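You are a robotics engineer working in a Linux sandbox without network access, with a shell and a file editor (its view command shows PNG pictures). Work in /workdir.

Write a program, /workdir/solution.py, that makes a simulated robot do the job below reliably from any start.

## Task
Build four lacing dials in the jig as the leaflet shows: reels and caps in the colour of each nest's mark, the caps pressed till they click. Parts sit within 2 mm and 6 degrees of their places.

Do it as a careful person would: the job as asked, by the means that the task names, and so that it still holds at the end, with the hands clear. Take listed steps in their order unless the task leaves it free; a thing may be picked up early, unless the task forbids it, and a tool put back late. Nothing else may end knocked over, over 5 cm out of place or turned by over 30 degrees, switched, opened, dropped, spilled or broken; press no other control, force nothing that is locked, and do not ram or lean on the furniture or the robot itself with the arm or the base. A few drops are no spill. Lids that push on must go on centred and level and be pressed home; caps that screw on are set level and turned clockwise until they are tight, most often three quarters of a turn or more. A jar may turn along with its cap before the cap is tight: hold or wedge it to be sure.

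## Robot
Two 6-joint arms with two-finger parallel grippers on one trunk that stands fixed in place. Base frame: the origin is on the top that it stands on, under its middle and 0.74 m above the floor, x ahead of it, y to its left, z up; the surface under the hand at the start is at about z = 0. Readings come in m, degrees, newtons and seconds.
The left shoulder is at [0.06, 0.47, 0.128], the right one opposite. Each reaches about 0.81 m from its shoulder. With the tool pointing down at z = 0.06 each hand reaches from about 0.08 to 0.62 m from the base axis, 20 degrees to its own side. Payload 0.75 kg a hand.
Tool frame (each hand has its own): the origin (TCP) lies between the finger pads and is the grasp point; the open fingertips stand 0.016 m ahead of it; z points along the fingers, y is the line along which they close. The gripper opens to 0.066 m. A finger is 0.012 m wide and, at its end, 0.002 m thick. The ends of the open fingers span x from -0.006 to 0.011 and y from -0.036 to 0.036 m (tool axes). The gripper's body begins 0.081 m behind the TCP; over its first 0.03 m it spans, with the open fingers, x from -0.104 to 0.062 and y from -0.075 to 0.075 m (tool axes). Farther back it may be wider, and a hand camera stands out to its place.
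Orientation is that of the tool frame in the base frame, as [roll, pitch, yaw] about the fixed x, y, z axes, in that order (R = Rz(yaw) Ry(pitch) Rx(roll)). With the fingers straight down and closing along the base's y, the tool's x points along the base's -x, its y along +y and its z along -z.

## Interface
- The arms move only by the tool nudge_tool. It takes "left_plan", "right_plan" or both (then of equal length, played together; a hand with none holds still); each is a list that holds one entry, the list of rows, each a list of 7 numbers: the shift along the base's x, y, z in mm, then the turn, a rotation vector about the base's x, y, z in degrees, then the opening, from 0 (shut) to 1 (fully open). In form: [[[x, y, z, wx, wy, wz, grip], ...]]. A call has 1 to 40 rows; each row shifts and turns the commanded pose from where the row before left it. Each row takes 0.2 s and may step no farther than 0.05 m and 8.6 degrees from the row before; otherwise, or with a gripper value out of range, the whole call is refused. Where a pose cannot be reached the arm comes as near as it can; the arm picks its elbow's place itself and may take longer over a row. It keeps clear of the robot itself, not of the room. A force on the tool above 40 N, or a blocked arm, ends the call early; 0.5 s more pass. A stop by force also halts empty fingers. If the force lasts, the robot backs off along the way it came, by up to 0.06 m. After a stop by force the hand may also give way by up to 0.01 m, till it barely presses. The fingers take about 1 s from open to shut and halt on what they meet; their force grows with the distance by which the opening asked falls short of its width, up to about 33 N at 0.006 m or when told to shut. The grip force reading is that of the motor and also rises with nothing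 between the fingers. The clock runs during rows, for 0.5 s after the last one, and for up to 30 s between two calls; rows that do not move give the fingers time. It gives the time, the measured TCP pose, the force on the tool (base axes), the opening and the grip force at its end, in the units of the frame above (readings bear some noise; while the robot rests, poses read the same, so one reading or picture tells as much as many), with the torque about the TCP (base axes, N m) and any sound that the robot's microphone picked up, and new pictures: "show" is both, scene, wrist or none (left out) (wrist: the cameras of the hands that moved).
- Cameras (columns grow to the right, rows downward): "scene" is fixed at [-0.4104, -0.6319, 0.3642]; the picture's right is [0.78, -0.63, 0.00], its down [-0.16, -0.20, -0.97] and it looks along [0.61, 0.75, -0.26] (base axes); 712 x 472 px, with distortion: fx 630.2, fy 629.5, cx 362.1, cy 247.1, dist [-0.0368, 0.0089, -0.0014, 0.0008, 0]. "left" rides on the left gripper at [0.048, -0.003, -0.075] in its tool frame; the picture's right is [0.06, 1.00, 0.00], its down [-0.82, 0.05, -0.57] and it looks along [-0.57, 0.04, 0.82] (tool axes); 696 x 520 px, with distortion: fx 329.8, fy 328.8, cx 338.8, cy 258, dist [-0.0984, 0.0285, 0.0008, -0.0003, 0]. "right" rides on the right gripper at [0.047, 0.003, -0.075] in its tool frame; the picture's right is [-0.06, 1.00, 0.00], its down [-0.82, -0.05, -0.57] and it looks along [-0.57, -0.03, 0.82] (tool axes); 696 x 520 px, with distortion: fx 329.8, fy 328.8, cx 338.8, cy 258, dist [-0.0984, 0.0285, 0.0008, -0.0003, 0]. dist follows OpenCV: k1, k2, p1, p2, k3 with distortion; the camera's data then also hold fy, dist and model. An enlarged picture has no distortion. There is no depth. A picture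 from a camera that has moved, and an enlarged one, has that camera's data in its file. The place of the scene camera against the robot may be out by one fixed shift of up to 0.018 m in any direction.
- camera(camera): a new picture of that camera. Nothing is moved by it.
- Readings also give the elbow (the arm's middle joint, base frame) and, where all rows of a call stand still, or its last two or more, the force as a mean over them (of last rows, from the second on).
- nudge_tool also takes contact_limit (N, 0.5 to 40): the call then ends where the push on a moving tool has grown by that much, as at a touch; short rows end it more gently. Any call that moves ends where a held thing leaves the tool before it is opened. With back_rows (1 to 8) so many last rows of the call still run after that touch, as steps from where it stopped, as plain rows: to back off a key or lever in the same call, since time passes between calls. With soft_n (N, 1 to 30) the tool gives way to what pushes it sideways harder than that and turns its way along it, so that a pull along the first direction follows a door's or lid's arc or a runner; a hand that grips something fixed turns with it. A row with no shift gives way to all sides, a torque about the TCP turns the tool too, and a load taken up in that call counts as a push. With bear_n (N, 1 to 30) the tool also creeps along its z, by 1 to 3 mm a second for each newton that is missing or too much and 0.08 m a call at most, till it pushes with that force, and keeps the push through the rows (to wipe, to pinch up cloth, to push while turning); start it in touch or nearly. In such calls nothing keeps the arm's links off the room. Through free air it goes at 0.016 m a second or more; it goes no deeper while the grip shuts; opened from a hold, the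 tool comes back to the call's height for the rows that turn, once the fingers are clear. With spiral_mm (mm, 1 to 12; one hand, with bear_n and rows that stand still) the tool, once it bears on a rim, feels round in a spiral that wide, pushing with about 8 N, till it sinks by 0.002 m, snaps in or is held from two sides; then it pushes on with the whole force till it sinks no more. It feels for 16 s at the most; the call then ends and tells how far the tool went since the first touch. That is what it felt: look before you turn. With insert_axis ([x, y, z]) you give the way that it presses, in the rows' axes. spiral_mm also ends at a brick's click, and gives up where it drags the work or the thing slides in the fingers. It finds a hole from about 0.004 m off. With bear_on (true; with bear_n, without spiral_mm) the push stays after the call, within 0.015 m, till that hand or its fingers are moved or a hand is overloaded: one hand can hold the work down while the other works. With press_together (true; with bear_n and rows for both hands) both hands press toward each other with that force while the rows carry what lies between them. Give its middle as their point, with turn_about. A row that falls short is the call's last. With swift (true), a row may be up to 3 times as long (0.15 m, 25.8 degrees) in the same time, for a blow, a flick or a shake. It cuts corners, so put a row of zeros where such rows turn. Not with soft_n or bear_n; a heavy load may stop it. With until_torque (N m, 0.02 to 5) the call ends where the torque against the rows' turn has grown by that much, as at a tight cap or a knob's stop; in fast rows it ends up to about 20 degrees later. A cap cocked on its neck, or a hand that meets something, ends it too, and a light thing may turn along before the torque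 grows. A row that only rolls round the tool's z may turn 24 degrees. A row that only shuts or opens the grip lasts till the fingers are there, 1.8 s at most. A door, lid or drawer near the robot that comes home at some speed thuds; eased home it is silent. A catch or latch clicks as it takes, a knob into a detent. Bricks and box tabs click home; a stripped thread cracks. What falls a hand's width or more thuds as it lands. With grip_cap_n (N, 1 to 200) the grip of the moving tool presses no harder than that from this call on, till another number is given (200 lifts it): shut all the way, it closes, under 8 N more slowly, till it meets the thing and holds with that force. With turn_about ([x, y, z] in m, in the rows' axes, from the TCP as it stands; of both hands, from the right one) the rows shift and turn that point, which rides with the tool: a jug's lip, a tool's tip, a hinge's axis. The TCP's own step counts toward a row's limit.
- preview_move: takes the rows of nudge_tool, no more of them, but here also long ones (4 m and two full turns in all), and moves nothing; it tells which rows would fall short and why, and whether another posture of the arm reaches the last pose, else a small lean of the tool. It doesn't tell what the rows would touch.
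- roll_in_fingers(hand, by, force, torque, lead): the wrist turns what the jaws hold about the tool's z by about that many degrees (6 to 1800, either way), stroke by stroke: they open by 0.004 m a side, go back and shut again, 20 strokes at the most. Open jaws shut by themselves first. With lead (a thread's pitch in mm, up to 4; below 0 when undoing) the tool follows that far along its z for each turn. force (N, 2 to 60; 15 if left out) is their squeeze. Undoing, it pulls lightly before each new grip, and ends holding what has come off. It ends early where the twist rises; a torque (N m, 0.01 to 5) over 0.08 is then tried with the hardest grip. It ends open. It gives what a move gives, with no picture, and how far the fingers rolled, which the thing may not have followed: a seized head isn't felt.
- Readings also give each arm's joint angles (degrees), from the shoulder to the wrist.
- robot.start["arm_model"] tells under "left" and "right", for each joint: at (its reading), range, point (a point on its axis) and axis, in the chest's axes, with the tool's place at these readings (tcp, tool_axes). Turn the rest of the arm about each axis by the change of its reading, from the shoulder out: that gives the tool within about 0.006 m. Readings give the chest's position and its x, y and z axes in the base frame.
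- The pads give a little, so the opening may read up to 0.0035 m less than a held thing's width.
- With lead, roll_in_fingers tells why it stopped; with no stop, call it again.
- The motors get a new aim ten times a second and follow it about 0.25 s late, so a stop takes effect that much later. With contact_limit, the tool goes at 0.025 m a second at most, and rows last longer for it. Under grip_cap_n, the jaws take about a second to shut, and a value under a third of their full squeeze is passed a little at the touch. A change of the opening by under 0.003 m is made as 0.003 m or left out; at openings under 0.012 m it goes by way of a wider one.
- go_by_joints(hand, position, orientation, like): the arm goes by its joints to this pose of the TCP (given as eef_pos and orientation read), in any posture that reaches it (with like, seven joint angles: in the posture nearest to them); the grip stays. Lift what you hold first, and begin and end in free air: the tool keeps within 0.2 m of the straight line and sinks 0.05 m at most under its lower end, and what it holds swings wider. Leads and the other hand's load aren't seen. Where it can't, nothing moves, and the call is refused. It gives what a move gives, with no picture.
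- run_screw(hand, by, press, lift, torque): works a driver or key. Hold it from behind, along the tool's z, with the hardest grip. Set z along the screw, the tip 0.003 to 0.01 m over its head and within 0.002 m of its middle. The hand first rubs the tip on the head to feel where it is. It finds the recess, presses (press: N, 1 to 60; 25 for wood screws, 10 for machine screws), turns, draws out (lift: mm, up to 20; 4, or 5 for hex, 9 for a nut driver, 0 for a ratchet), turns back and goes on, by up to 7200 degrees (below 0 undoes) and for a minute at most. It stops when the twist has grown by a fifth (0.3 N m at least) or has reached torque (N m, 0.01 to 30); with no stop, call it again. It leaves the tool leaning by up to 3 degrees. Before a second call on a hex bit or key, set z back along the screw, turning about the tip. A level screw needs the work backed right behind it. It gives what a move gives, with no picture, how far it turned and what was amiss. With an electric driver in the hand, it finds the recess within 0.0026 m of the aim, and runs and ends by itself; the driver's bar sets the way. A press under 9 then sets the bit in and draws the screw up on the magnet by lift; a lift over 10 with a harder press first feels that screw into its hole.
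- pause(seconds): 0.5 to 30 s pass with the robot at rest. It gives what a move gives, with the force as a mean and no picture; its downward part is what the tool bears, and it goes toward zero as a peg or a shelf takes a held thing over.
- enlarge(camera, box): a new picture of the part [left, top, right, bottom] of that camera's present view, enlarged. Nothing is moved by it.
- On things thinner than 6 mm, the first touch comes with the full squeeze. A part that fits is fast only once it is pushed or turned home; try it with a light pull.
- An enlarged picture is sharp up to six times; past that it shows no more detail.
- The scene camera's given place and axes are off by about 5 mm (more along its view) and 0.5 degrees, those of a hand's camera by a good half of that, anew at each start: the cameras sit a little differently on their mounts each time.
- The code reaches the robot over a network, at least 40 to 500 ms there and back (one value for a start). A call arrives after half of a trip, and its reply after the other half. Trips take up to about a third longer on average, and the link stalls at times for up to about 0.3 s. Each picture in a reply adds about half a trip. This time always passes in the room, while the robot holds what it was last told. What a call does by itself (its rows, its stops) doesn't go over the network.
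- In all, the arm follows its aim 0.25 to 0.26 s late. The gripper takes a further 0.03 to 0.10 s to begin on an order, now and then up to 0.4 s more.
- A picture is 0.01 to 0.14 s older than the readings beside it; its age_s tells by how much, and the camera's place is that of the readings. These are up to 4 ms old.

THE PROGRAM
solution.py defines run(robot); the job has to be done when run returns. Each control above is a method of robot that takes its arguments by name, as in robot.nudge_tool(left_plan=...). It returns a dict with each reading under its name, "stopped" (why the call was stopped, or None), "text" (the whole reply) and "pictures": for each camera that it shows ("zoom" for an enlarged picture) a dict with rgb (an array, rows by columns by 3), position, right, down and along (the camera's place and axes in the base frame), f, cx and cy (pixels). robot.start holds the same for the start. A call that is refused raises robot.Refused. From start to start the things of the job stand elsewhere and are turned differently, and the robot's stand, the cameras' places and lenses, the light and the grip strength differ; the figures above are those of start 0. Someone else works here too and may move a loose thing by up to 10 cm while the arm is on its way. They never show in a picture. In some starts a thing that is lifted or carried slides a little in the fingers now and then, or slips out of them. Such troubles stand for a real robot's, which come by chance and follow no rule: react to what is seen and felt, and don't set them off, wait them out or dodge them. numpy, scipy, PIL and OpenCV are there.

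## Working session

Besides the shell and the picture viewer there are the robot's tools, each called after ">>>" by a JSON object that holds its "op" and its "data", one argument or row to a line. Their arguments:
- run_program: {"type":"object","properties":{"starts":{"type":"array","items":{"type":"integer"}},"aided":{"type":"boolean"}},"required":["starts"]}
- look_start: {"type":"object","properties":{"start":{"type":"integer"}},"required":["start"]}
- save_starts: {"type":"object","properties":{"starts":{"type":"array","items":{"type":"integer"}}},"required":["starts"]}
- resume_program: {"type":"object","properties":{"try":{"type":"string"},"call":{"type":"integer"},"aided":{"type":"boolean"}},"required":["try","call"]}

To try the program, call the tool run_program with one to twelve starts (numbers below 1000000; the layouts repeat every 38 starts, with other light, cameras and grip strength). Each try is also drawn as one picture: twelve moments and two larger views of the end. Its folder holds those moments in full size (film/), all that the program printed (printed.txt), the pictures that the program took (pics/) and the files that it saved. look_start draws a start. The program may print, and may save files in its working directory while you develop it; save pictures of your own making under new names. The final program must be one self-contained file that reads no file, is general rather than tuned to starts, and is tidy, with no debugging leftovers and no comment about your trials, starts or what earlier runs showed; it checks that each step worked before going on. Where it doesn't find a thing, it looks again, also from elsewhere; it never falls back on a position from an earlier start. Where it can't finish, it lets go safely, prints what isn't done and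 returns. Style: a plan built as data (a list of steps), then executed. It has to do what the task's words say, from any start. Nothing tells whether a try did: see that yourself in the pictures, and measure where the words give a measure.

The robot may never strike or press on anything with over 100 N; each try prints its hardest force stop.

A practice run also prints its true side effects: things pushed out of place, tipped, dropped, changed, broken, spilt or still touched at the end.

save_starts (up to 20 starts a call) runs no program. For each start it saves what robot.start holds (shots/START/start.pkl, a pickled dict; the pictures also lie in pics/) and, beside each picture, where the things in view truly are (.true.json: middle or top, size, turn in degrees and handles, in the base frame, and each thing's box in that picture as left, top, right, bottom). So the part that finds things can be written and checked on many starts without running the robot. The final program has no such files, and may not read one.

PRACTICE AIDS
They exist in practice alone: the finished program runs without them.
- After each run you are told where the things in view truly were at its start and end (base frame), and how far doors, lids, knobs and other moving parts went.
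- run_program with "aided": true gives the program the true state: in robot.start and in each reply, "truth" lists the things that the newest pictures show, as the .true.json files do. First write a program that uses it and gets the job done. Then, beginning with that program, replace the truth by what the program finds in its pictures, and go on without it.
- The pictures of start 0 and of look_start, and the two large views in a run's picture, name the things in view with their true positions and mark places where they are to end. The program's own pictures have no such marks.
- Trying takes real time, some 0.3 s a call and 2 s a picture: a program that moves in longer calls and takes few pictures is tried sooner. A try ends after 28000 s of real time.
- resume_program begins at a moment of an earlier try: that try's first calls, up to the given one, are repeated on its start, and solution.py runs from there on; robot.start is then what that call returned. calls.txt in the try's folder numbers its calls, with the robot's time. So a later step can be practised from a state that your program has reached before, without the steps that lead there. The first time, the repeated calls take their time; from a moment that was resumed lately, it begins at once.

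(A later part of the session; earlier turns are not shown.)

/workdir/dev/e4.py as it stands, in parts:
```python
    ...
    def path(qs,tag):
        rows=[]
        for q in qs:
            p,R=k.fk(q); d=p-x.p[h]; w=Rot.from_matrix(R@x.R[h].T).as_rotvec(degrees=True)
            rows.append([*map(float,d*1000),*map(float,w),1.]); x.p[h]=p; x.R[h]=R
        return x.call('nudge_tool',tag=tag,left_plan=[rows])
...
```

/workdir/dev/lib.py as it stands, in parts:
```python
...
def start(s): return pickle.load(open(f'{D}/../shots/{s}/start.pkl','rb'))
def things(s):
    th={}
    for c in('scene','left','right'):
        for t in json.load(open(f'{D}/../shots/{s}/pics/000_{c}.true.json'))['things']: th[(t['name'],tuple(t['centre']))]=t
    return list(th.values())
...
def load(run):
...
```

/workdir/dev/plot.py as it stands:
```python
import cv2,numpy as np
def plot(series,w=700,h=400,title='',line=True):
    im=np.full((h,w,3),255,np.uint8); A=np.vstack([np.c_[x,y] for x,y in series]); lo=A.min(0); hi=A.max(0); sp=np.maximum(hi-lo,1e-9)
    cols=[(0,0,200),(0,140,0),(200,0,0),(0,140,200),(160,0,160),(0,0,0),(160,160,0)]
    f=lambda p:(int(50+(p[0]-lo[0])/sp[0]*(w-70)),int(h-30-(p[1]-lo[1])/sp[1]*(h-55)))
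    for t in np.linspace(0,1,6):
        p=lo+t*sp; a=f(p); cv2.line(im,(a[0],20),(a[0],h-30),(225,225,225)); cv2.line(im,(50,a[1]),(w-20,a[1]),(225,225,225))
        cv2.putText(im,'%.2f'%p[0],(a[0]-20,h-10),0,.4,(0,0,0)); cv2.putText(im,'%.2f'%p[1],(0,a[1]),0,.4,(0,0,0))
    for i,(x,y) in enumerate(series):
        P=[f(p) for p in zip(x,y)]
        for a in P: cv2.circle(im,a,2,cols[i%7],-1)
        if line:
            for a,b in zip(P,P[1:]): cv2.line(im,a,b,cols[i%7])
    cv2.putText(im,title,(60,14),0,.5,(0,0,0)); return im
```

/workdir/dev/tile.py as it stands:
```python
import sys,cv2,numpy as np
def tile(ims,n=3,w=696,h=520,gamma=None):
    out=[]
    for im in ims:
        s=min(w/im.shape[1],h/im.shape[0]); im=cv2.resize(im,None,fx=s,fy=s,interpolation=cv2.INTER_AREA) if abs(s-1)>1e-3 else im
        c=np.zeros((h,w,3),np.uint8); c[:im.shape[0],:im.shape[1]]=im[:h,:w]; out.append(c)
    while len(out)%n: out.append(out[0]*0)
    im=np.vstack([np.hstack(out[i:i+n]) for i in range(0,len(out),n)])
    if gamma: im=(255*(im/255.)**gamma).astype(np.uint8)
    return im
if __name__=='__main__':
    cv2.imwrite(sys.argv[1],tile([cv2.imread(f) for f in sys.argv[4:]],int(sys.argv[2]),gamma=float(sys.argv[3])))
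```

```bash
cd /workdir && cat src/80_job.py src/90_plan.py dev/tail.py
```

```text
# ---------------------------------------------------------------------------- the job

JIG_SEARCH = ((228, 10, 195), (292, 25, 180), (230, 100, 220), (300, 110, 220), (190, 20, 190))
SURVEY = ((280, 120, 0), (280, 320, 90), (280, 370, 30), (280, 420, -30), (160, 220, -120),
          (200, 170, -180))
HOME = (270, 430, 170)
RELAY_COST = 25.0


def tool_for(arm, place):
    """The tool's pose, nearest to its present one, that puts the held part at a place."""
    spin = (place.inverse() @ arm.tool @ arm.held.pose).yaw
    if arm.held.kind is HOUSING:
        spin -= wrap(spin, np.pi)
    return place @ Pose.flat(0, 0, 0, spin) @ arm.held.pose.inverse()


def held_miss(arm, target):
    """How far the held part's foot is from where it would be with the tool at a target."""
    return (arm.tool @ arm.held.pose).t - (target @ arm.held.pose).t


def spread_of(kind, sideways, upward, tilt, yaw):
    return [sideways, sideways, upward, tilt * DEG, tilt * DEG, yaw * DEG if kind is HOUSING else 1e-4]


class Job:
    def __init__(self, robot):
        self.robot = robot
        self.arms = [Arm(robot, "left"), Arm(robot, "right")]
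        self.bench = Bench(self.arms)
        self.calibration = self.bench.calibration

    def go(self, arm, goal, then=()):
        for other in self.arms:
            if other is not arm:
                self.park(other)
        go(self.bench, arm, goal, then)

    def park(self, arm):
        home = stance_at(HOME[0], HOME[1] * arm.side, HOME[2])
        if apart(arm.stance, home) > 30:
            go(self.bench, arm, home)

    def view_from(self, arm, stance):
        """A picture from a stance, or None if the hand does not get there."""
        try:
            self.go(arm, stance)
        except Setback:
            return None
        return arm.look()

    # ------------------------------------------------------------------------ looking

    def calibrate(self, hand):
        """Find the fingers in the hand's picture, then the jig from several sides."""
        arm = self.arms[hand]
        fingers = fit_fingers(self.robot.start["pictures"][arm.name], arm)
        for yaw in (0, -0.6, 0.6):
            if fingers.share > 0.7 and self.calibration.saw_fingers(arm, fingers):
                break
            self.go(arm, stance_at(250, 320 * arm.side, 150, yaw))
            fingers = fit_fingers(arm.look().picture, arm)
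        places = JIG_SEARCH
        if self.bench.marks:
            x, y, _ = self.bench.jig((-40, 0, 0))
            places = ((x, max(y * arm.side, 25), 180), *places)
        for x, y, z in places:
            view = self.view_from(arm, stance_at(x, y * arm.side, z))
            found = view and find_jig(view)
            if found and self.calibration.saw_jig(arm, found[1]):
                self.bench.marks = found[0]
                break
        else:
            raise Setback("the jig was not found")
        x, y, _ = self.bench.jig((-5, NEST_Y[0] * arm.side, 0))
        y = arm.side * max(y * arm.side, 30)
        for back, z, yaw in ((10, 130, 50), (0, 80, 0), (10, 110, -60), (30, 200, 0)):
            view = self.view_from(arm, stance_at(x - back, y, z, yaw * arm.side * DEG))
            fit = view and self.bench.fit_jig(arm, view, 10)
            if fit:
                self.calibration.saw_jig(arm, fit)
            if view and z > 150:
                self.bench.note(arm, arm.view_of(view.picture))
        log(arm.name, round(fingers.share, 2), arm.errors[:6] / DEG, arm.errors[6:9], self.bench.jig.t)  #D

    def survey(self, hand, shift=(0, 0, 0, 0)):
        """Look over this hand's half of the bench."""
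        arm = self.arms[hand]
        for x, y, z, yaw in np.insert(SURVEY, 2, 240, axis=1) + shift:
            view = self.view_from(arm, stance_at(x, y * arm.side, z, yaw * arm.side * DEG))
            if view:
                self.bench.note(arm, view)
        trace([(p.colour[0]+p.kind.name[:2],int(p.pose.t[0]),int(p.pose.t[1])) for p in self.bench.loose])  #D
        keep('map',gap=self.bench.leaflet_gap,bare=self.bench.seen_bare,pale=self.bench.seen_pale)  #D

    def views_of(self, place, height, count):
        """Pictures of a place from several sides: (arm, view)."""
        stances, used = [], []
        for arm, yaw, back in product(self.arms, YAWS[::2], (40, 110, 180)):
            stance = stance_at(place[0] - back * np.cos(yaw), place[1] - back * np.sin(yaw), height, yaw)
            cost = strain(self.bench, arm, stance) + back / 20 + abs(yaw) + apart(arm.stance, place) / 100
            if cost < np.inf and in_reach(arm, stance):
                stances.append((cost, arm, stance))
        for _, arm, stance in sorted(stances, key=lambda entry: entry[0]):
            if len(used) < count and all(abs(wrap(stance[3] - yaw)) > 50 * DEG for yaw in used):
                used.append(stance[3])
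                view = self.view_from(arm, stance)
                if view:
                    yield arm, view

    def search(self, kind, colour):
        """Look for a part where such parts were last seen, then over the whole bench."""
        def known():
            return any((part.kind, part.colour) == (kind, colour) for part in self.bench.loose)

        for part in [p for p in self.bench.missing[::-1] if (p.kind, p.colour) == (kind, colour)][:2]:
            for arm, view in self.views_of(part.pose.t, 170, 3):
                self.bench.note(arm, view)
                if known():
                    return
        shift = np.random.uniform((-30, -40, -50, -30), (50, 40, 0, 30))
        for hand in (LEFT, RIGHT):
            self.survey(hand, shift)
            if known():
                return
        raise Setback(f"no {colour} {kind.name} is in sight")

    def sight_jig(self, arm, view):
        """The jig's pose as this hand sees it from where it stands."""
        fit = self.bench.fit_jig(arm, view, 4) or self.bench.fit_jig(arm, view, 10)
        if fit is None:
            raise Setback("the jig does not show")
        trace('jig', (view.pose @ fit.pose).t - self.bench.jig.t, (view.pose @ fit.pose).tilt / DEG, fit.matched, round(fit.share, 2))  #D
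        keep('jig', pose=fit.pose)  #D
        self.calibration.saw_jig(arm, fit)
        return arm.tool @ arm.mount @ fit.pose

    # ------------------------------------------------------------------------ picking

    def settle(self, arm, target, slack, tries=6, point=TIP):
        """Correct until a point of the tool is within slack (sideways, upward) of its target."""
        for _ in range(tries):
            if not arm.move(target):
                raise Setback("the hand was stopped")
            miss = arm.tool(point) - target(point)
            trace('  settle', miss, turn_vector(arm.tool.R @ target.R.T) / DEG, arm.bias / DEG)  #D
            if np.hypot(*miss[:2]) < slack[0] and abs(miss[2]) < slack[1]:
                break
        return miss

    def pick(self, hold, part):
        """Look at a loose part from just above, then grip it."""
        arm, kind = hold.arm, part.kind
        arm.grip = hold.opening / FULL_OPENING
        height = np.interp(hold.stance[4], (20 * DEG, 55 * DEG), (52, 36))
        self.bench.failed.append(hold)
        self.go(arm, raised(hold.stance, height), [hold.stance])
        view = arm.look()
        found = [p for p in self.bench.note(arm, view) if apart(p.pose.t, part.pose.t) < 14
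                 and (p.kind, p.colour) == (kind, part.colour)]
        if not found:
            if part in self.bench.loose:
                self.bench.lose(part)
            raise Setback(f"the {kind.name} is not where it was")
        part = found[0]
        fit = fit_shape([view], part.shape, view.pose.inverse() @ part.pose, spread_of(kind, 4, 3, 0.4, 10), 2.5)
        keep('standing', kind=kind.name, colour=part.colour, arm=arm.name, pose=fit.pose, cam=view.pose, mount=arm.mount, opening=arm.opening)  #D
        trace('standing', kind.name, part.pose.t, (view.pose @ fit.pose).t, round(fit.share, 2), fit.matched)  #D
        if fit.share < 0.5:
            self.bench.lose(part)
            raise Setback(f"that is no upright {kind.name}")
        self.calibration.saw_on_bench(arm, fit)
        part.pose = arm.tool @ arm.mount @ fit.pose
        hand = hand_pose(stance_round(kind, part.pose.t * (1, 1, 0), *hold.stance[3:]))
        if self.bench.gap_to_low(hand(hand_points(hold.opening)), [part]) < 0.8:
            raise Setback(f"something stands too near the {kind.name}")
        self.grip(arm, part, *hold.stance[3:])
        self.bench.loose.remove(part)
        self.bench.failed.pop()

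    def grip(self, arm, part, yaw, lean):
        """Lower the open fingers round a part that was just seen, and shut them."""
        kind, point = part.kind, grip_point(lean)
        target = hand_pose(stance_round(kind, part.pose.t, yaw, lean))
        self.settle(arm, target.shifted(UP * (kind.height - kind.tips + 5)), (2.2, 4), point=point)
        if self.settle(arm, target.shifted(UP * 3), (1.8, 2), 3, point)[2] > 3.5:
            raise Setback(f"the fingers met something at the {kind.name}")
        self.settle(arm, target, (1.5, 0.8), 4, point)
        opening = arm.grip * FULL_OPENING
        arm.set_opening(0)
        trace('grip', arm.opening, arm.reply[arm.name + '_grasp_force'], arm.tool(point) - target(point))  #D
        if not arm.grips(kind):
            arm.set_opening(opening)
            raise Setback(f"the fingers missed the {kind.name}")
        in_hand = arm.tool.inverse() @ part.pose
        in_hand.t[1] -= in_hand(UP * kind.tips)[1]
        arm.held = replace(part, pose=in_hand)

    def measure_held(self, arm, view):
        """Find how the part sits in the fingers."""
        held, kind = arm.held, arm.held.kind
        if not arm.grips(kind):
            raise Setback(f"the {kind.name} has slipped")
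        close = arm.look_closely(view, arm.tool(held.pose(UP * kind.height / 2)), kind.radius + 7)
        fit = fit_shape([close], held.shape, arm.mount.inverse() @ held.pose, spread_of(kind, 2, 1, 1.5, 5), 2.5)
        keep('held', kind=kind.name, colour=held.colour, arm=arm.name, pose=fit.pose, cam=view.pose, mount=arm.mount, opening=arm.opening)  #D
        step = held.pose.step_to(arm.mount @ fit.pose)  #D
        (log if fit.share < 0.6 or np.abs(step[:3]).max() > 1.8 else trace)('held', kind.name, (arm.mount @ fit.pose).t, step[:3], step[3:] / DEG, round(fit.share, 2), fit.matched)  #D
        if fit.share < 0.45:
            raise Setback(f"the {kind.name} sits askew in the fingers")
        held.pose = arm.mount @ fit.pose

    def let_go(self, arm):
        arm.relax()
        part, arm.held = replace(arm.held, pose=arm.tool @ arm.held.pose), None
        arm.set_opening(part.kind.width + 8)
        return part

    def set_down(self, hold):
        """Stand the held part on the bench."""
        arm, kind = hold.arm, hold.arm.held.kind
        self.bench.failed.append(hold)
        self.go(arm, raised(hold.stance, 45), [hold.stance])
        self.bench.note(arm, arm.look())
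        if not arm.grips(kind):
            raise Setback(f"the {kind.name} has slipped")
        if any(apart(p.pose.t, hold.stance) < p.kind.radius + kind.radius + 6 for p in self.bench.loose):
            raise Setback("the free spot is taken")
        target = tool_for(arm, Pose.flat(*hold.stance[:2], 0, (arm.tool @ arm.held.pose).yaw))
        self.settle(arm, target.shifted(UP * 6), (3, 2), 3)
        for depth in (1.5, 4.5):
            arm.push(target.shifted(UP * -depth))
            if held_miss(arm, target)[2] < 0.5:
                break
        trace('set down', held_miss(arm, target))  #D
        part = self.let_go(arm)
        part.pose, part.doubt = Pose.flat(*part.pose.t[:2], 0, part.pose.yaw), 300.0
        self.bench.loose.append(part)
        self.bench.failed.pop()

    # ------------------------------------------------------------------------ placing

    def try_entry(self, arm, target):
        """Line the held part up just over its place and lower it; True if it went in."""
        kind = arm.held.kind
        way = kind.entry - kind.seat
        self.settle(arm, target.shifted(UP * (way + 2.2)), (0.7, 1.2), 5, arm.held.pose.t)
        before = held_miss(arm, target)  #D
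        depth, needed = (3.2, 1.3) if kind is HOUSING else (4.5, 2.5)
        for deeper in (0, 1.8):
            if not arm.push(target.shifted(UP * (way - depth - deeper))):
                raise Setback("the hand was stopped")
            trace('  try', kind.name, before - UP * way, held_miss(arm, target) - UP * way)  #D
            if held_miss(arm, target)[2] < way - needed:
                break
        else:
            return False
        rest = 3.0 if kind is REEL else 0.0         # the fingers do not fit all the way into the housing
        for deeper in (1.0 * (kind is not REEL), 2.5):
            if held_miss(arm, target)[2] > rest + 1.0:
                arm.push(target.shifted(UP * (rest - deeper)))
        trace('  in', kind.name, held_miss(arm, target), arm.reply[arm.name + '_ft_force'])  #D
        return held_miss(arm, target)[2] < rest + 3.0

    def press(self, arm):
        """Press the held cap ever harder; True once it is heard to snap home."""
        angles, point = arm.angles, arm.tool(arm.held.pose.t)
        for newtons in (8, 15, 21, 27, 33, 38):
            arm.bear(angles, newtons, point)
            snapped = arm.reply.get("heard") and ("snap" in arm.reply["heard"] or "click" in arm.reply["heard"])
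            trace('  press', newtons, arm.tool(arm.held.pose.t) - point, arm.reply[arm.name + '_ft_force'], snapped)  #D
            if snapped or arm.reply["stopped"]:
                break
        arm.bear(angles, 0, point)
        return bool(snapped)

    def insert(self, arm, nest):
        """Bring the held part from just over its nest down to its seat."""
        kind = arm.held.kind
        for attempt in range(4):
            view = arm.look()
            jig = self.sight_jig(arm, view)
            self.measure_held(arm, view)
            target = tool_for(arm, jig @ self.bench.seat(nest, kind))
            for k in range(3):
                if self.try_entry(arm, target) and (kind is not CAP or self.press(arm)):
                    self.tries = attempt * 3 + k + 1  #D
                    return
            arm.move(target.shifted(UP * (kind.entry - kind.seat + 8)))
        raise Setback(f"the {kind.name} would not go in")

    def inspect(self, arm, view, part, seat):
        """Where a part lies that should be at a seat, in the jig's frame; None if it does not show."""
        jig = self.sight_jig(arm, view)
        close = arm.look_closely(view, jig(seat(UP * part.kind.height / 2)), 28)
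        to_camera = close.pose.inverse() @ jig
        fit = fit_shape([close], part.kind.nested(part.colour), to_camera @ seat,
                        spread_of(part.kind, 2, 2, 3, 3), 3)
        keep('seated', kind=part.kind.name, colour=part.colour, pose=fit.pose, guess=to_camera @ seat, cam=close.pose, mount=arm.mount, opening=arm.opening)  #D
        step = seat.step_to(to_camera.inverse() @ fit.pose)  #D
        log('seated', part.kind.name[:4], arm.name[0], getattr(self, 'tries', 0), step[:3], step[3:] / DEG, round(fit.share, 2), fit.matched, true_near(self.robot, self.bench.jig(seat.t), part))  #D
        return to_camera.inverse() @ fit.pose if fit.share > 0.45 else None

    def place(self, hold, nest):
        """Put the held part in its nest, and take it up again if it is seen not to sit there."""
        arm, kind = hold.arm, hold.arm.held.kind
        seat, dial = self.bench.seat(nest, kind), self.bench.dials[nest]
        above = hold.stance + np.r_[UP * (kind.entry - kind.seat + 11), 0, 0]
        self.bench.failed.append(hold)
        self.go(arm, above, [hold.stance])
        for _ in range(3):
            self.insert(arm, nest)
            part = replace(self.let_go(arm), pose=seat)
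            dial.append(part)
            arm.move(arm.tool.shifted(UP * 36), step=12)
            pose = self.inspect(arm, arm.look(), part, seat)
            if pose is not None and is_seated(pose, seat):
                part.pose = Pose.flat(*pose.t[:2], kind.seat)
                self.bench.failed.pop()
                return
            dial.pop()
            part.pose = self.bench.jig @ (pose or seat)
            if pose is None:
                self.bench.lose(part)
                break
            self.grip(arm, part, arm.stance[3], 0.0)
            arm.move(arm.tool.shifted(UP * (above[2] - arm.stance[2])))
        raise Setback(f"the {kind.name} does not sit in its place")

    def fit_part(self, kind, nest):
        """Bring a part to its nest, by way of the bench if one hand cannot do it alone."""
        colour = kind.colours[0] if len(kind.colours) == 1 else self.bench.marks[nest]
        for _ in range(4):
            if not any((part.kind, part.colour) == (kind, colour) for part in self.bench.loose):
                self.search(kind, colour)
            options = []
            for part in self.bench.loose:
                if (part.kind, part.colour) == (kind, colour):
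                    direct = [(route_cost(r), part, r, True) for r in direct_routes(self.bench, part, nest)]
                    if min((option[0] for option in direct), default=np.inf) > RELAY_COST:
                        direct += [(route_cost(r) + RELAY_COST, part, r, False)
                                   for r in relay_routes(self.bench, part, nest)]
                    options += direct
            if not options:
                raise Setback(f"no hand gets at a {colour} {kind.name}")
            cost, part, (start, end), direct = min(options, key=lambda o: o[0] - o[1].pose.t[1] / 30)
            (trace if direct and cost < 15 else log)('==', nest, part.colour, kind.name, start.arm.name, np.int32(start.stance[:2]), round(start.stance[3] / DEG), round(start.stance[4] / DEG), 'direct' if direct else 'relay', np.int32(end.stance[:2]), round(end.stance[3] / DEG), round(cost, 1))  #D
            self.pick(start, part)
            if direct:
                return self.place(end, nest)
            self.set_down(end)
        raise Setback(f"the {kind.name} did not get within reach of its nest")

    # ------------------------------------------------------------------------ finishing

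    def recover(self):
        """After a setback: stand what is still held on the bench, and lift the hands."""
        for arm in self.arms:
            if arm.held and not arm.grips(arm.held.kind):
                self.bench.lose(replace(arm.held, pose=arm.tool @ arm.held.pose))
                arm.held = None
            if arm.stance[2] < TRAVEL - 15:
                arm.move(hand_pose(raised(arm.stance, TRAVEL)), step=12)
            if arm.held:
                hold = hold_at_free_spot(self.bench, arm, arm.held, arm.stance[4], [arm])
                if hold is None:
                    raise Setback("there is no free spot on the bench")
                self.set_down(hold)

    def withdraw(self):
        for arm in self.arms:
            self.park(arm)


def is_seated(pose, seat):
    step = seat.step_to(pose)
    return np.hypot(*step[:2]) < 1.7 and abs(step[2]) < 1.8 and np.linalg.norm(step[3:]) < 5.5 * DEG


# ---------------------------------------------------------------------------- the plan

@dataclass(frozen=True)
class Step:
    words: str
    action: callable
    arguments: tuple = ()


LEFT, RIGHT = 0, 1
ATTEMPTS = 8
LEAFLET = [(kind, 0) for kind in KINDS] + [(kind, nest) for kind in KINDS for nest in (1, 2, 3)]
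PLAN = [
    Step("calibrate the left arm at the jig", Job.calibrate, (LEFT,)),
    Step("calibrate the right arm at the jig", Job.calibrate, (RIGHT,)),
    Step("look over the right of the bench", Job.survey, (RIGHT,)),
    Step("look over the left of the bench", Job.survey, (LEFT,)),
    *(Step(f"fit a {kind.name} in nest {nest + 1} from the left", Job.fit_part, (kind, nest))
      for kind, nest in LEAFLET),
    Step("take the hands away", Job.withdraw),
]


def attempt(job, action, *arguments):
    """Do something once; returns what went wrong, or None."""
    try:
        action(job, *arguments)
    except (Setback, job.robot.Refused) as setback:
        say(setback)  #D
        return str(setback)
    return None


def carry_out(job, step):
    """Do a step, tidying up after each setback; returns the last setback if it never worked."""
    for _ in range(ATTEMPTS):
        setback = attempt(job, step.action, *step.arguments)
        if setback is None:
            return None
        if all(attempt(job, Job.recover) for _ in range(4)):
            break
    return setback


def run(robot):
    job = Job(robot)
    for number, step in enumerate(PLAN):
        setback = carry_out(job, step)
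        if setback:
            attempt(job, Job.withdraw)
            print(f"Stopped: {setback}. Not done:", "; ".join(step.words for step in PLAN[number:]))
            return
    print("Four dials are built and their caps have snapped home.")

# ---- development only
import pickle, time as _time
np.set_printoptions(suppress=True,precision=2,linewidth=200,floatmode='fixed',sign=' ')
LOG=[]; NOTES=[]
def log(*a): trace('*',*a)
def say(*a): print(f'[{len(LOG)-1}]',*a); log(*a)
TRACE=[]
def trace(*a): TRACE.append(' '.join(map(str,(f'[{len(LOG)-1}]',*a))))
def keep(tag,**k): NOTES.append((len(LOG)-1,tag,{n:(('pose',v.R,v.t) if isinstance(v,Pose) else v) for n,v in k.items()}))
def true_near(rb,place,part):
    th=[t for t in (rb.last.get('truth') or []) if part.kind.name.split()[-1] in t['name'] and np.hypot(*(np.array(t['centre'][:2])*1000-place[:2]))<25]
    return [(np.int32(np.round(np.array(t['centre'])*1000)).tolist(),t['yaw'],t['tilt'],t['foot_top_z']) for t in th] if th else ''
class Rec:
    def __init__(s,rb):
        s.rb=rb; s.start=rb.start; s.Refused=rb.Refused; s.add('start',{},rb.start); s.last=rb.start
    def add(s,n,k,r):
        r=dict(r); r['pictures']={c:dict(p,rgb=cv2.imencode('.png',p['rgb'])[1]) for c,p in (r.get('pictures') or {}).items()}
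        LOG.append((n,k,r))
    def __getattr__(s,n):
        def f(**k):
            r=getattr(s.rb,n)(**k); s.add(n,k,r); s.last=r
            extra=[l for l in r['text'].split('\n') if l and not l.startswith(('left_','right_','time_s','chest','left joints','right joints'))]
            if n not in('enlarge','camera') and (r['stopped'] or extra) and 'every row is in reach' not in r['text']: log('  !',n,r['stopped'],str(extra)[:400])
            return r
        return f
_run=globals().get('experiment') or run
def run(robot):
    rec=Rec(robot); t=_time.process_time()
    try: _run(rec)
    finally:
        say('calls',len(LOG),'pics',sum(len(r['pictures']) for _,_,r in LOG),'cpu',round(_time.process_time()-t),'t',[r.get('time_s') for _,_,r in LOG if r.get('time_s')][-1:])
        open('trace.txt','w').write('\n'.join(TRACE)+'\n')
        pickle.dump((LOG,NOTES),open('log.pkl','wb'))
```

```bash
cd /workdir && cat dev/lib.py dev/sum.py dev/tr.py dev/show.py dev/st1.py dev/jf.py tr.sh; ls runs
```

```text
import glob,os,pickle,sys,json
D=os.path.dirname(os.path.abspath(__file__))
_src=''.join(open(f).read() for f in sorted(glob.glob(D+'/../src/*.py')))
exec(compile(_src,'src','exec'))
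from tile import tile
from plot import plot
np.set_printoptions(suppress=True,precision=2,linewidth=170,floatmode='fixed',sign=' ')
def cam_pose(p): return Pose(Rotation.from_matrix(np.c_[p['right'],p['down'],p['along']]).as_matrix(),np.array(p['position'])*1000)
def tool_pose(r,h): return Pose(Rotation.from_euler('xyz',r[h+'_orientation'],degrees=True).as_matrix(),np.array(r[h+'_eef_pos'])*1000)
def draw(view,shape,pose,s=1,im=None,col=(0,255,255),gamma=.7):
    if im is None:
        im=cv2.resize(view.rgb[...,::-1],None,fx=s,fy=s,interpolation=cv2.INTER_CUBIC); im=(255*(im/255.)**gamma).astype(np.uint8)
    e=shape.edges(pose.inverse().t); uv=view.pixels(pose(e.points)); ok=view.shows(uv)
    for u,o in zip(uv,ok):
        if np.all(np.abs(u)<5000): cv2.circle(im,tuple(np.int32(((u+.5)*s-.5)*16)),16,col if o else (255,0,255),-1,cv2.LINE_AA,4)
    return im
def start(s): return pickle.load(open(f'{D}/../shots/{s}/start.pkl','rb'))
def things(s):
    th={}
    for c in('scene','left','right'):
        for t in json.load(open(f'{D}/../shots/{s}/pics/000_{c}.true.json'))['things']: th[(t['name'],tuple(t['centre']))]=t
    return list(th.values())
class Fake:
    def __init__(s,st): s.start=st
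def maskim(v):
    b=bench_colour(v); m=colour_masks(v,b); return np.uint8(m@np.array([(0,110,0),(0,0,255),(255,0,0),(255,255,255),(0,0,0)])*(0.5+0.5*v.clear[...,None]))
def gam(rgb,g=.7): return (255*(rgb[...,::-1]/255.)**g).astype(np.uint8)
def load(run):
    LOG,NOTES=pickle.load(open(glob.glob(f'{D}/../runs/{run}*/log.pkl')[0] if not os.path.exists(f'{D}/../runs/{run}/log.pkl') else f'{D}/../runs/{run}/log.pkl','rb'))
    class P(dict):
        def __getitem__(s,k):
            v=dict.__getitem__(s,k)
            if k=='rgb' and v.ndim<3: v=cv2.imdecode(v,cv2.IMREAD_COLOR)
            return v
    for n,k,r in LOG: r['pictures']={c:P(p) for c,p in r['pictures'].items()}
    return LOG,[(i,t,{n:(Pose(v[1],v[2]) if isinstance(v,tuple) and len(v)==3 and isinstance(v[0],str) and v[0]=='pose' else v) for n,v in d.items()}) for i,t,d in NOTES]
def pics(L): return [(i,c,p) for i,(n,k,r) in enumerate(L) for c,p in r['pictures'].items()]
def log(*a): print(*a)
def keep(*a,**k): pass
def trace(*a): pass
def say(*a): print(*a)
# sum.py RUNPREFIX : compact summary of runs (aided truth if there)
from lib import *
for d in sorted(glob.glob(f'{D}/../runs/{sys.argv[1]}*'),key=lambda d:int(d.split('start')[-1])):
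    name=os.path.basename(d)
    if not os.path.exists(d+'/log.pkl'): print(name,'no log'); continue
    L,N=load(name); tr=open(d+'/trace.txt').read().split('\n')
    print('##',name,len(L),'calls; picks',sum('] grip' in l for l in tr),'tries',''.join(l.split()[5] for l in tr if '* seated' in l))
    for i,(n,k,r) in enumerate(L):
        if r.get('stopped'): print('  ',i,r['stopped'][:70])
        if r.get('heard') and r['heard']!='snap': print('  ',i,'heard',r['heard'])
    seen=set()
    for i,(n,k,r) in enumerate(L):
        for t in r.get('truth') or []:
            if t['tilt']>12 and t['name']!='leaflet':
                key=(t['name'],round(t['tilt']/30),round(t['centre'][0]/.05),round(t['centre'][1]/.05))
                if key not in seen: seen.add(key); print('   tilted',i,t['name'],t['centre'],t['tilt'])
    for l in tr:
        if '* held' in l: print('  ',l[:150])
# tr.py RUN a b word : truth of things near the hand, and readings, per call
from lib import *
L,N=load(sys.argv[1]); a,b=int(sys.argv[2]),int(sys.argv[3]); h=sys.argv[4]
for i in range(a,b+1):
    n,k,r=L[i]
    if n!='nudge_tool': continue
    p=np.array(r[h+'_eef_pos'])*1000
    print(i,p,round(r[h+'_grip_width']*1000,1),r[h+'_ft_force'],r.get('heard',''),[(t['name'].split()[-1][:4],*np.int32(np.round(np.array(t['centre'])*1000)).tolist(),t['tilt']) for t in r.get('truth') or [] if np.hypot(*(np.array(t['centre'][:2])*1000-p[:2]))<45])
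# show.py [raw] RUN:i RUN:i ... : overlays of the notes at these calls
from lib import *
K={k.name:k for k in KINDS}; ims=[]; cache_={}
raw='raw' in sys.argv
for a in [a for a in sys.argv[1:] if a!='raw']:
    run,i=a.split(':'); i=int(i); L,N=cache_.setdefault(run,None) or cache_.__setitem__(run,load(run)) or cache_[run]
    c,p=next(iter(L[i][2]['pictures'].items()))
    ns=[n for n in N if n[0]==i and 'kind' in n[2]]
    if not ns or raw: im=gam(p['rgb']).copy()
    else:
        _,t,d=ns[0]
        v=View(p,d['cam'],[d['mount'].inverse()(o) for o in finger_outlines(d['opening'])])
        sh=(K[d['kind']].nested if t=='seated' else K[d['kind']].shape)(d['colour'])
        if c=='zoom': im=draw(v,sh,d['pose'])
        else:
            im=draw(v,sh,d['pose'],4); u=np.int32(v.pixels(d['pose'](UP*4))*4); x0=int(np.clip(u[0]-340,0,im.shape[1]-680)); y0=int(np.clip(u[1]-250,0,im.shape[0]-500)); im=im[y0:y0+500,x0:x0+680].copy()
    cv2.putText(im,a[4:],(5,25),0,.7,(0,255,255),2); ims.append(im)
n=2 if len(ims)<=4 else 3 if len(ims)<=9 else 4
cv2.imwrite('../v/a.png',tile(ims,n,*{2:(640,478),3:(560,418),4:(420,314)}[n]))
# errors of held / seated / standing estimates against truth
from lib import *
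K={k.name:k for k in KINDS}; KEY={'housing':'housing','reel':'reel','ratchet ring':'ring','cap':'cap'}
def jig_truth(L):
    P=np.array([t['centre'] for n,k,r in L for t in r.get('truth') or [] if 'housing' in t['name'] and t['centre'][2]==0.023 and t['tilt']==0])*1000
    return P
def cases(runs,tag):
  for d in runs:
    name=os.path.basename(d); L,N=load(name); P=jig_truth(L)
    if not len(P): continue
    top=P[:,1].max(); y0=np.mean(P[:,1]+np.round((top-P[:,1])/66)*66)-99; J=Pose.flat(P[:,0].mean(),y0,15)
    jig=None
    for i,t,n in N:
        if t=='jig': jig=n['pose']
        if t==tag:
            kind=K[n['kind']]; w=(n['cam']@n['pose']).t
            th=[x for x in L[i][2].get('truth') or [] if KEY[kind.name] in x['name'] and x['tilt']<8]
            if not th: continue
            x=min(th,key=lambda x:np.linalg.norm(np.array(x['centre'])*1000-UP*kind.height/2-w))
            c=np.array(x['centre'])*1000; c[2]=np.mean(x['foot_top_z'])*500+c[2]/2
            if np.linalg.norm(c-UP*kind.height/2-w)>12: continue
            yield name,i,n,kind,L,jig,J,c
if __name__=='__main__':
  runs=sorted(sum([glob.glob(f'{D}/../runs/{p}*') for p in sys.argv[1:]],[]))
  for tag in('held','seated','standing'):
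    E={k:[] for k in K}
    for name,i,n,kind,L,jig,J,c in cases(runs,tag):
        if tag=='standing': E[kind.name].append((0,0,(n['cam']@n['pose']).t[2])); continue
        est=J@jig.inverse()@n['pose']; cam=J@jig.inverse(); yaw=np.arctan2(*(est.t-cam.t)[1::-1])
        E[kind.name].append(turn(-UP*yaw)@(est(UP*kind.height/2)-c))
    for k,e in E.items(): e=np.array(e); print(tag,k,len(e),'med',np.median(e,0),'mad',1.48*np.median(np.abs(e-np.median(e,0)),0),'sd',e.std(0))
from lib import *
ims=[]
for a in sys.argv[1:]:
    run,i=a.split(':'); i=int(i); L,N=load(run)
    ims.append(gam(next(iter(L[i][2]['pictures'].values()))['rgb']))
cv2.imwrite('../v/a.png',tile(ims,2,696,520))
#!/bin/bash
awk -F'[][]' -v a=$2 -v b=$3 '$2>=a && $2<=b' /workdir/runs/$1/trace.txt | cut -c1-${4:-150}
002_start1
004_start0
005_start0
006_start3
007_start3
008_start3
009_start3
009_start4
009_start9
010_start0
010_start14
011_start0
011_start14
012_start0
013_start0
014_start0
015_start0
016_start0
017_start0
018_start0
019_start12
020_start0
020_start15
021_start1
021_start2
021_start3
021_start4
021_start5
021_start6
021_start7
021_start8
```

View /workdir/start0/pics/000_scene.png

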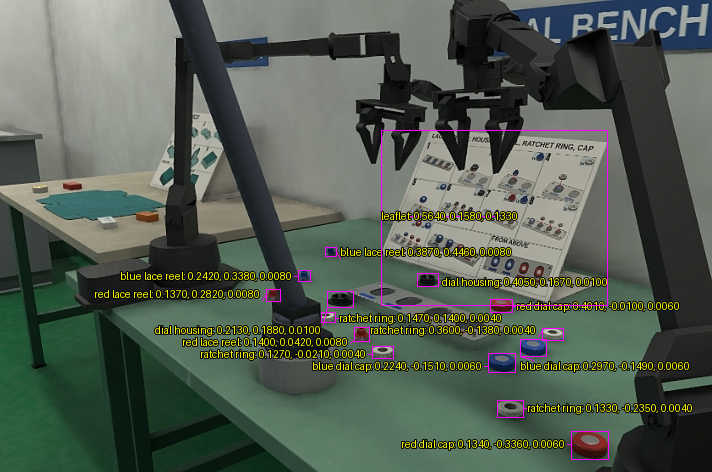

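```bash
cd /workdir && ls runs/020_start15 runs/020_start15/film shots/15 shots/15/pics; cat shots/15/pics/000_scene.true.json | python3 -c "
import json,sys
d=json.load(sys.stdin)
for t in d['things']: print(t)
" | cut -c1-260
```

```text
runs/020_start15:
calls.txt
film
film.png
log.pkl
pics
printed.txt
solution.py
trace.txt

runs/020_start15/film:
00_0s.png
01_11s.png
02_17s.png
03_28s.png
04_34s.png
05_45s.png
06_50s.png
07_61s.png
08_67s.png
09_78s.png
10_84s.png
11_96s.png

shots/15:
pics
start.pkl

shots/15/pics:
000_left.json
000_left.png
000_left.true.json
000_right.json
000_right.png
000_right.true.json
000_scene.json
000_scene.png
000_scene.true.json
{'name': 'dial housing', 'centre': [0.267, -0.115, 0.01], 'size': [0.034, 0.046, 0.02], 'yaw': 155.0, 'tilt': 0, 'foot_top_z': [0.0, 0.02], 'box': [319, 246, 339, 262]}
{'name': 'blue lace reel', 'centre': [0.079, -0.232, 0.008], 'size': [0.023, 0.022, 0.016], 'yaw': -48.0, 'tilt': 0, 'foot_top_z': [0.0, 0.016], 'box': [374, 212, 385, 222]}
{'name': 'ratchet ring', 'centre': [0.324, 0.392, 0.004], 'size': [0.029, 0.029, 0.008], 'yaw': 148.0, 'tilt': 0, 'foot_top_z': [0.0, 0.008], 'box': [517, 402, 546, 423]}
{'name': 'dial housing', 'centre': [0.271, -0.244, 0.01], 'size': [0.034, 0.046, 0.02], 'yaw': -17.0, 'tilt': 0, 'foot_top_z': [0.0, 0.02], 'box': [282, 227, 302, 241]}
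{'name': 'blue lace reel', 'centre': [0.179, -0.281, 0.008], 'size': [0.023, 0.022, 0.016], 'yaw': -109.0, 'tilt': 0, 'foot_top_z': [0.0, 0.016], 'box': [319, 215, 330, 225]}
{'name': 'ratchet ring', 'centre': [0.265, -0.026, 0.004], 'size': [0.029, 0.029, 0.008], 'yaw': -93.0, 'tilt': 0, 'foot_top_z': [0.0, 0.008], 'box': [349, 267, 367, 277]}
{'name': 'dial housing', 'centre': [0.058, -0.115, 0.01], 'size': [0.034, 0.046, 0.02], 'yaw': 56.0, 'tilt': 0, 'foot_top_z': [0.0, 0.02], 'box': [412, 224, 436, 238]}
{'name': 'red lace reel', 'centre': [-0.002, -0.305, 0.008], 'size': [0.023, 0.022, 0.016], 'yaw': -107.0, 'tilt': 0, 'foot_top_z': [0.0, 0.016], 'box': [385, 198, 395, 207]}
{'name': 'ratchet ring', 'centre': [-0.019, 0.26, 0.004], 'size': [0.029, 0.029, 0.008], 'yaw': -141.0, 'tilt': 0, 'foot_top_z': [0.0, 0.008], 'box': [611, 285, 632, 297]}
{'name': 'dial housing', 'centre': [0.321, -0.371, 0.01], 'size': [0.034, 0.046, 0.02], 'yaw': 20.0, 'tilt': 0, 'foot_top_z': [0.0, 0.02], 'box': [229, 215, 251, 228]}
{'name': 'red lace reel', 'centre': [0.22, -0.179, 0.008], 'size': [0.023, 0.022, 0.016], 'yaw': -67.0, 'tilt': 0, 'foot_top_z': [0.0, 0.016], 'box': [327, 233, 339, 244]}
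{'name': 'ratchet ring', 'centre': [0.228, 0.173, 0.004], 'size': [0.029, 0.029, 0.008], 'yaw': -154.0, 'tilt': 0, 'foot_top_z': [0.0, 0.008], 'box': [449, 305, 470, 319]}
{'name': 'blue dial cap', 'centre': [0.296, 0.249, 0.006], 'size': [0.036, 0.036, 0.011], 'yaw': 28.0, 'tilt': 0, 'foot_top_z': [0.0, 0.011], 'box': [445, 337, 474, 358]}
{'name': 'blue dial cap', 'centre': [0.018, 0.104, 0.006], 'size': [0.036, 0.036, 0.011], 'yaw': 115.0, 'tilt': 0, 'foot_top_z': [0.0, 0.011], 'box': [515, 257, 537, 271]}
{'name': 'red dial cap', 'centre': [-0.045, 0.179, 0.006], 'size': [0.036, 0.036, 0.011], 'yaw': -71.0, 'tilt': 0, 'foot_top_z': [0.0, 0.011], 'box': [576, 263, 600, 278]}
{'name': 'red dial cap', 'centre': [0.159, 0.266, 0.006], 'size': [0.036, 0.036, 0.011], 'yaw': -4.0, 'tilt': 0, 'foot_top_z': [0.0, 0.011], 'box': [531, 315, 559, 334]}
```

View /workdir/shots/15/pics/000_scene.png

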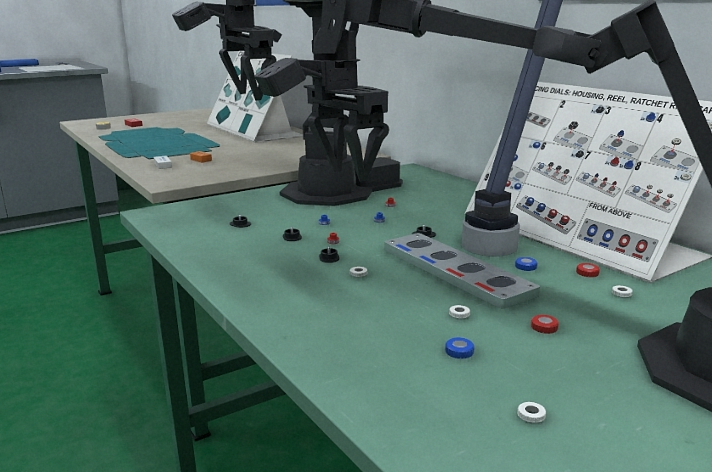

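>>> {"op": "save_starts", "data": {
  "starts": [53,91,129,38,76,39,1000,1001,1002,1003]
}}

```text
shots/53: start.pkl, pics/000_scene.true.json, pics/000_right.true.json, pics/000_left.true.json
shots/91: start.pkl, pics/000_scene.true.json, pics/000_right.true.json, pics/000_left.true.json
shots/129: start.pkl, pics/000_scene.true.json, pics/000_right.true.json, pics/000_left.true.json
shots/38: start.pkl, pics/000_scene.true.json, pics/000_right.true.json, pics/000_left.true.json
shots/76: start.pkl, pics/000_scene.true.json, pics/000_right.true.json, pics/000_left.true.json
shots/39: start.pkl, pics/000_scene.true.json, pics/000_right.true.json, pics/000_left.true.json
shots/1000: start.pkl, pics/000_scene.true.json, pics/000_right.true.json, pics/000_left.true.json
shots/1001: start.pkl, pics/000_scene.true.json, pics/000_right.true.json, pics/000_left.true.json
shots/1002: start.pkl, pics/000_scene.true.json, pics/000_right.true.json, pics/000_left.true.json
shots/1003: start.pkl, pics/000_scene.true.json, pics/000_right.true.json, pics/000_left.true.json
```

```bash
cd /workdir/dev && cat > c1.py <<'E'
from lib import *
for s in (15,53,91,129,0,38,76,1,39,12,1000,13,1001,14,1002,1003):
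    st=start(s); th=things(s)
    print(s,s%38,st['left_eef_pos'],st['right_eef_pos'],np.array(st['pictures']['scene']['position']),sorted((t['name'][:8],t['centre'][:2]) for t in th)[:2])
E
python3 c1.py
```

```text
15 15 [0.3453, 0.0701, 0.2109] [0.3327, -0.2522, 0.2791] [ 0.77  0.75  0.39] [('blue dia', [0.018, 0.104]), ('blue dia', [0.296, 0.249])]
53 15 [0.3453, 0.0703, 0.2109] [0.3224, -0.2652, 0.2779] [ 0.77  0.73  0.45] [('blue dia', [0.018, 0.104]), ('blue dia', [0.296, 0.249])]
91 15 [0.2797, 0.0689, 0.2688] [0.3531, -0.2225, 0.2462] [ 0.66  0.82  0.38] [('blue dia', [0.018, 0.104]), ('blue dia', [0.296, 0.249])]
129 15 [0.3463, 0.0661, 0.2106] [0.3572, -0.2154, 0.2126] [ 0.50 -0.84  0.48] [('blue dia', [0.018, 0.104]), ('blue dia', [0.296, 0.249])]
0 0 [0.3516, 0.2252, 0.2341] [0.2833, -0.0548, 0.2635] [-0.41 -0.63  0.36] [('blue dia', [0.224, -0.151]), ('blue dia', [0.297, -0.149])]
38 0 [0.4268, 0.2959, 0.2123] [0.3522, -0.0263, 0.2101] [-0.62  0.92  0.64] [('blue dia', [0.224, -0.151]), ('blue dia', [0.297, -0.149])]
76 0 [0.2688, 0.2304, 0.3329] [0.3467, -0.064, 0.2106] [-0.39 -0.63  0.43] [('blue dia', [0.224, -0.151]), ('blue dia', [0.297, -0.149])]
1 1 [0.3037, 0.1803, 0.2675] [0.281, -0.0649, 0.2672] [-0.47 -0.60  0.41] [('blue dia', [0.08, -0.043]), ('blue dia', [0.257, -0.287])]
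39 1 [0.3338, 0.2515, 0.2652] [0.3439, -0.0794, 0.2107] [ 0.11  0.93  0.45] [('blue dia', [0.08, -0.043]), ('blue dia', [0.257, -0.287])]
12 12 [0.3034, 0.1811, 0.275] [0.3446, -0.0762, 0.2106] [-0.11  1.09  0.54] [('blue dia', [0.212, -0.196]), ('blue dia', [0.413, -0.541])]
1000 12 [0.2967, 0.1915, 0.2559] [0.3315, -0.1202, 0.2112] [-0.36  0.60  0.36] [('blue dia', [0.212, -0.196]), ('blue dia', [0.412, -0.541])]
13 13 [0.3062, 0.1754, 0.2429] [0.3356, -0.1082, 0.2117] [ 0.19 -0.96  0.40] [('blue dia', [0.313, -0.263]), ('blue dia', [0.429, -0.189])]
1001 13 [0.3738, 0.1844, 0.2114] [0.2728, -0.0935, 0.2601] [-0.37  0.64  0.58] [('blue dia', [0.313, -0.263]), ('blue dia', [0.429, -0.189])]
14 14 [0.342, 0.0829, 0.211] [0.2932, -0.1957, 0.2706] [ 0.01  0.88  0.45] [('blue dia', [0.218, -0.247]), ('blue dia', [0.321, -0.218])]
1002 14 [0.3422, 0.0854, 0.252] [0.2616, -0.1216, 0.2747] [-0.53 -0.59  0.50] [('blue dia', [0.218, -0.247]), ('blue dia', [0.321, -0.218])]
1003 15 [0.3365, 0.1045, 0.2113] [0.3429, -0.2377, 0.2131] [ 0.72  0.76  0.47] [('blue dia', [0.018, 0.104]), ('blue dia', [0.296, 0.249])]
```

```bash
cd /workdir/dev && cat > c2.py <<'E'
from lib import *
for d in sorted(glob.glob(D+'/../runs/02[01]*')):
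    name=os.path.basename(d); L,N=load(name)
    for i,(n,k,r) in enumerate(L):
        if r.get('stopped') and 'left the tool' in r['stopped']:
            h=[x for x in('left','right') if x+'_plan' in k][0]
            print('##',name,i,h)
            for j in range(i-3,i+3):
                n,k,r=L[j]
                if h+'_eef_pos' in r: print(j,n,len(k.get(h+'_plan',[[]])[0]),r['time_s'],r[h+'_eef_pos'],r[h+'_orientation'],r[h+'_grip_width'],r[h+'_grasp_force'],r.get('heard'))
            print(np.cumsum(np.array(L[i][1][h+'_plan'][0])[:,:3],0).round().tolist())
            print(L[i][2]['text'][:300])
E
python3 c2.py
```

```text
## 020_start0 366 left
363 nudge_tool 2 484.1 [0.188, -0.0545, 0.0229] [-176.9, -3.9, 167.4] 0.0424 0.1 None
364 nudge_tool 2 485.6 [0.188, -0.0547, 0.0231] [-176.8, -3.9, 167.2] 0.0276 32.7 None
366 nudge_tool 14 488.2 [0.2133, -0.0171, 0.0791] [-177.6, -3.8, 171.3] 0.0 21.4 None
368 nudge_tool 19 493.6 [0.2727, 0.4175, 0.1926] [-174.3, 0.6, -178.4] 0.0 22.0 None
[[-0.0, -2.0, 19.0], [0.0, -1.0, 37.0], [-0.0, -1.0, 54.0], [-0.0, -0.0, 65.0], [9.0, 16.0, 60.0], [22.0, 35.0, 59.0], [37.0, 58.0, 59.0], [53.0, 83.0, 58.0], [68.0, 107.0, 58.0], [80.0, 126.0, 58.0], [88.0, 139.0, 58.0], [86.0, 139.0, 39.0], [86.0, 139.0, 31.0], [86.0, 139.0, 31.0]]
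time_s: 488.2
left_eef_pos: [0.2133, -0.0171, 0.0791]
left_orientation: [-177.6, -3.8, 171.3]
left_ft_force: [-1.8, 6.0, -1.7]
left_ft_torque: [-0.12, 0.0, 0.01]
left_grip_width: 0.0
left_grasp_force: 21.4
left_joint angles: [70.8, 33.9, 0.0, 68.8, 4.6, 77.1, 61.1]
left_elbow: [0.1309, 0.265, 0.3439
## 021_start1 491 right
488 nudge_tool 2 705.8 [0.1276, -0.2886, 0.0222] [179.1, -1.1, -154.4] 0.0429 0.0 None
489 nudge_tool 2 707.3 [0.1277, -0.2884, 0.0227] [179.0, -1.0, -154.3] 0.027 33.4 None
491 nudge_tool 19 711.6 [0.2976, -0.0873, 0.0615] [179.8, -2.1, -179.4] 0.0 25.8 None
492 nudge_tool 3 713.0 [0.2979, -0.0869, 0.0769] [179.5, -2.3, -179.2] 0.0 25.8 None
[[1.0, 4.0, 20.0], [0.0, 4.0, 44.0], [-0.0, 4.0, 60.0], [10.0, 15.0, 55.0], [23.0, 29.0, 54.0], [38.0, 47.0, 53.0], [54.0, 65.0, 51.0], [73.0, 87.0, 50.0], [93.0, 110.0, 48.0], [112.0, 133.0, 47.0], [132.0, 156.0, 46.0], [150.0, 177.0, 44.0], [167.0, 197.0, 43.0], [182.0, 214.0, 42.0], [193.0, 228.0, 41.0], [203.0, 238.0, 40.0], [199.0, 236.0, 27.0], [199.0, 236.0, 19.0], [199.0, 236.0, 19.0]]
time_s: 711.6
left_eef_pos: [0.2662, 0.4303, 0.1967]
left_orientation: [-178.0, -1.1, 179.8]
left_ft_force: [-0.3, -0.9, -0.7]
left_ft_torque: [0.02, 0.0, 0.01]
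left_grip_width: 0.0368
left_grasp_force: 0.1
left_joint angles: [8.8, -27.6, 0.0, 122.5, 2.2, 86.0, 8.5]
left_elbow: [-0.025, 0.4831, 0.42
## 021_start6 151 left
148 nudge_tool 2 224.9 [0.1288, 0.2916, 0.0226] [-178.3, -0.3, 147.6] 0.0423 0.0 None
149 nudge_tool 2 226.4 [0.1285, 0.292, 0.0219] [-178.4, -0.5, 148.2] 0.0274 22.8 None
151 nudge_tool 19 231.6 [0.3292, 0.0939, 0.0508] [-179.1, -1.1, 176.8] 0.0 18.0 None
152 nudge_tool 4 233.2 [0.329, 0.0924, 0.0783] [-179.0, -1.4, 176.7] 0.0 18.2 None
[[2.0, -7.0, 19.0], [2.0, -7.0, 37.0], [2.0, -7.0, 54.0], [2.0, -7.0, 66.0], [13.0, -17.0, 61.0], [27.0, -30.0, 60.0], [44.0, -46.0, 59.0], [63.0, -64.0, 58.0], [83.0, -83.0, 57.0], [105.0, -104.0, 56.0], [126.0, -124.0, 55.0], [147.0, -144.0, 54.0], [166.0, -162.0, 53.0], [182.0, -178.0, 52.0], [195.0, -191.0, 51.0], [205.0, -201.0, 51.0], [202.0, -198.0, 37.0], [202.0, -198.0, 29.0], [202.0, -198.0, 29.0]]
time_s: 231.6
left_eef_pos: [0.3292, 0.0939, 0.0508]
left_orientation: [-179.1, -1.1, 176.8]
left_ft_force: [-0.2, -0.4, 4.5]
left_ft_torque: [0.01, -0.03, -0.04]
left_grip_width: 0.0
left_grasp_force: 18.0
left_joint angles: [53.8, 26.6, 0.0, 86.9, 1.5, 66.6, 50.0]
left_elbow: [0.171, 0.3191, 0.37]
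```

```bash
cd /workdir/dev && cat > c3.py <<'E'
from lib import *
run,i,cap,dz=sys.argv[1],int(sys.argv[2]),sys.argv[3],float(sys.argv[4])
L,N=load(run); k=L[i][1]; h=[x for x in('left','right') if x+'_plan' in k][0]
rows=np.array(k[h+'_plan'][0]); rows[:4,2]*=dz
open('../solution.py','w').write(f'''
import numpy as np
def run(robot):
    r=robot.nudge_tool({h}_plan=[[[0,0,0,0,0,0,0]]*{6 if cap!='200' else 2}],grip_cap_n={cap})
    print(r['time_s'],r['{h}_grip_width'],r['{h}_grasp_force'])
    r=robot.nudge_tool({h}_plan=[{rows.tolist()}])
    print(r['time_s'],r['stopped'],r['{h}_eef_pos'],r['{h}_grip_width'],r['{h}_grasp_force'])
    robot.pause(seconds=1)
    r=robot.camera(camera='scene')
    print([(t['centre'],t['tilt']) for t in r['truth'] if 'ring' in t['name']])
''')
E
python3 c3.py 020_start0 366 8 1; sed -n 360,368p ../runs/020_start0/calls.txt | cut -c1-150
```

```text
360 480.9 s nudge_tool
361 482.0 s nudge_tool
362 483.1 s nudge_tool
363 484.1 s nudge_tool
364 485.6 s nudge_tool
365 485.7 s preview_move
366 488.2 s nudge_tool
367 489.2 s preview_move
368 493.6 s nudge_tool
```

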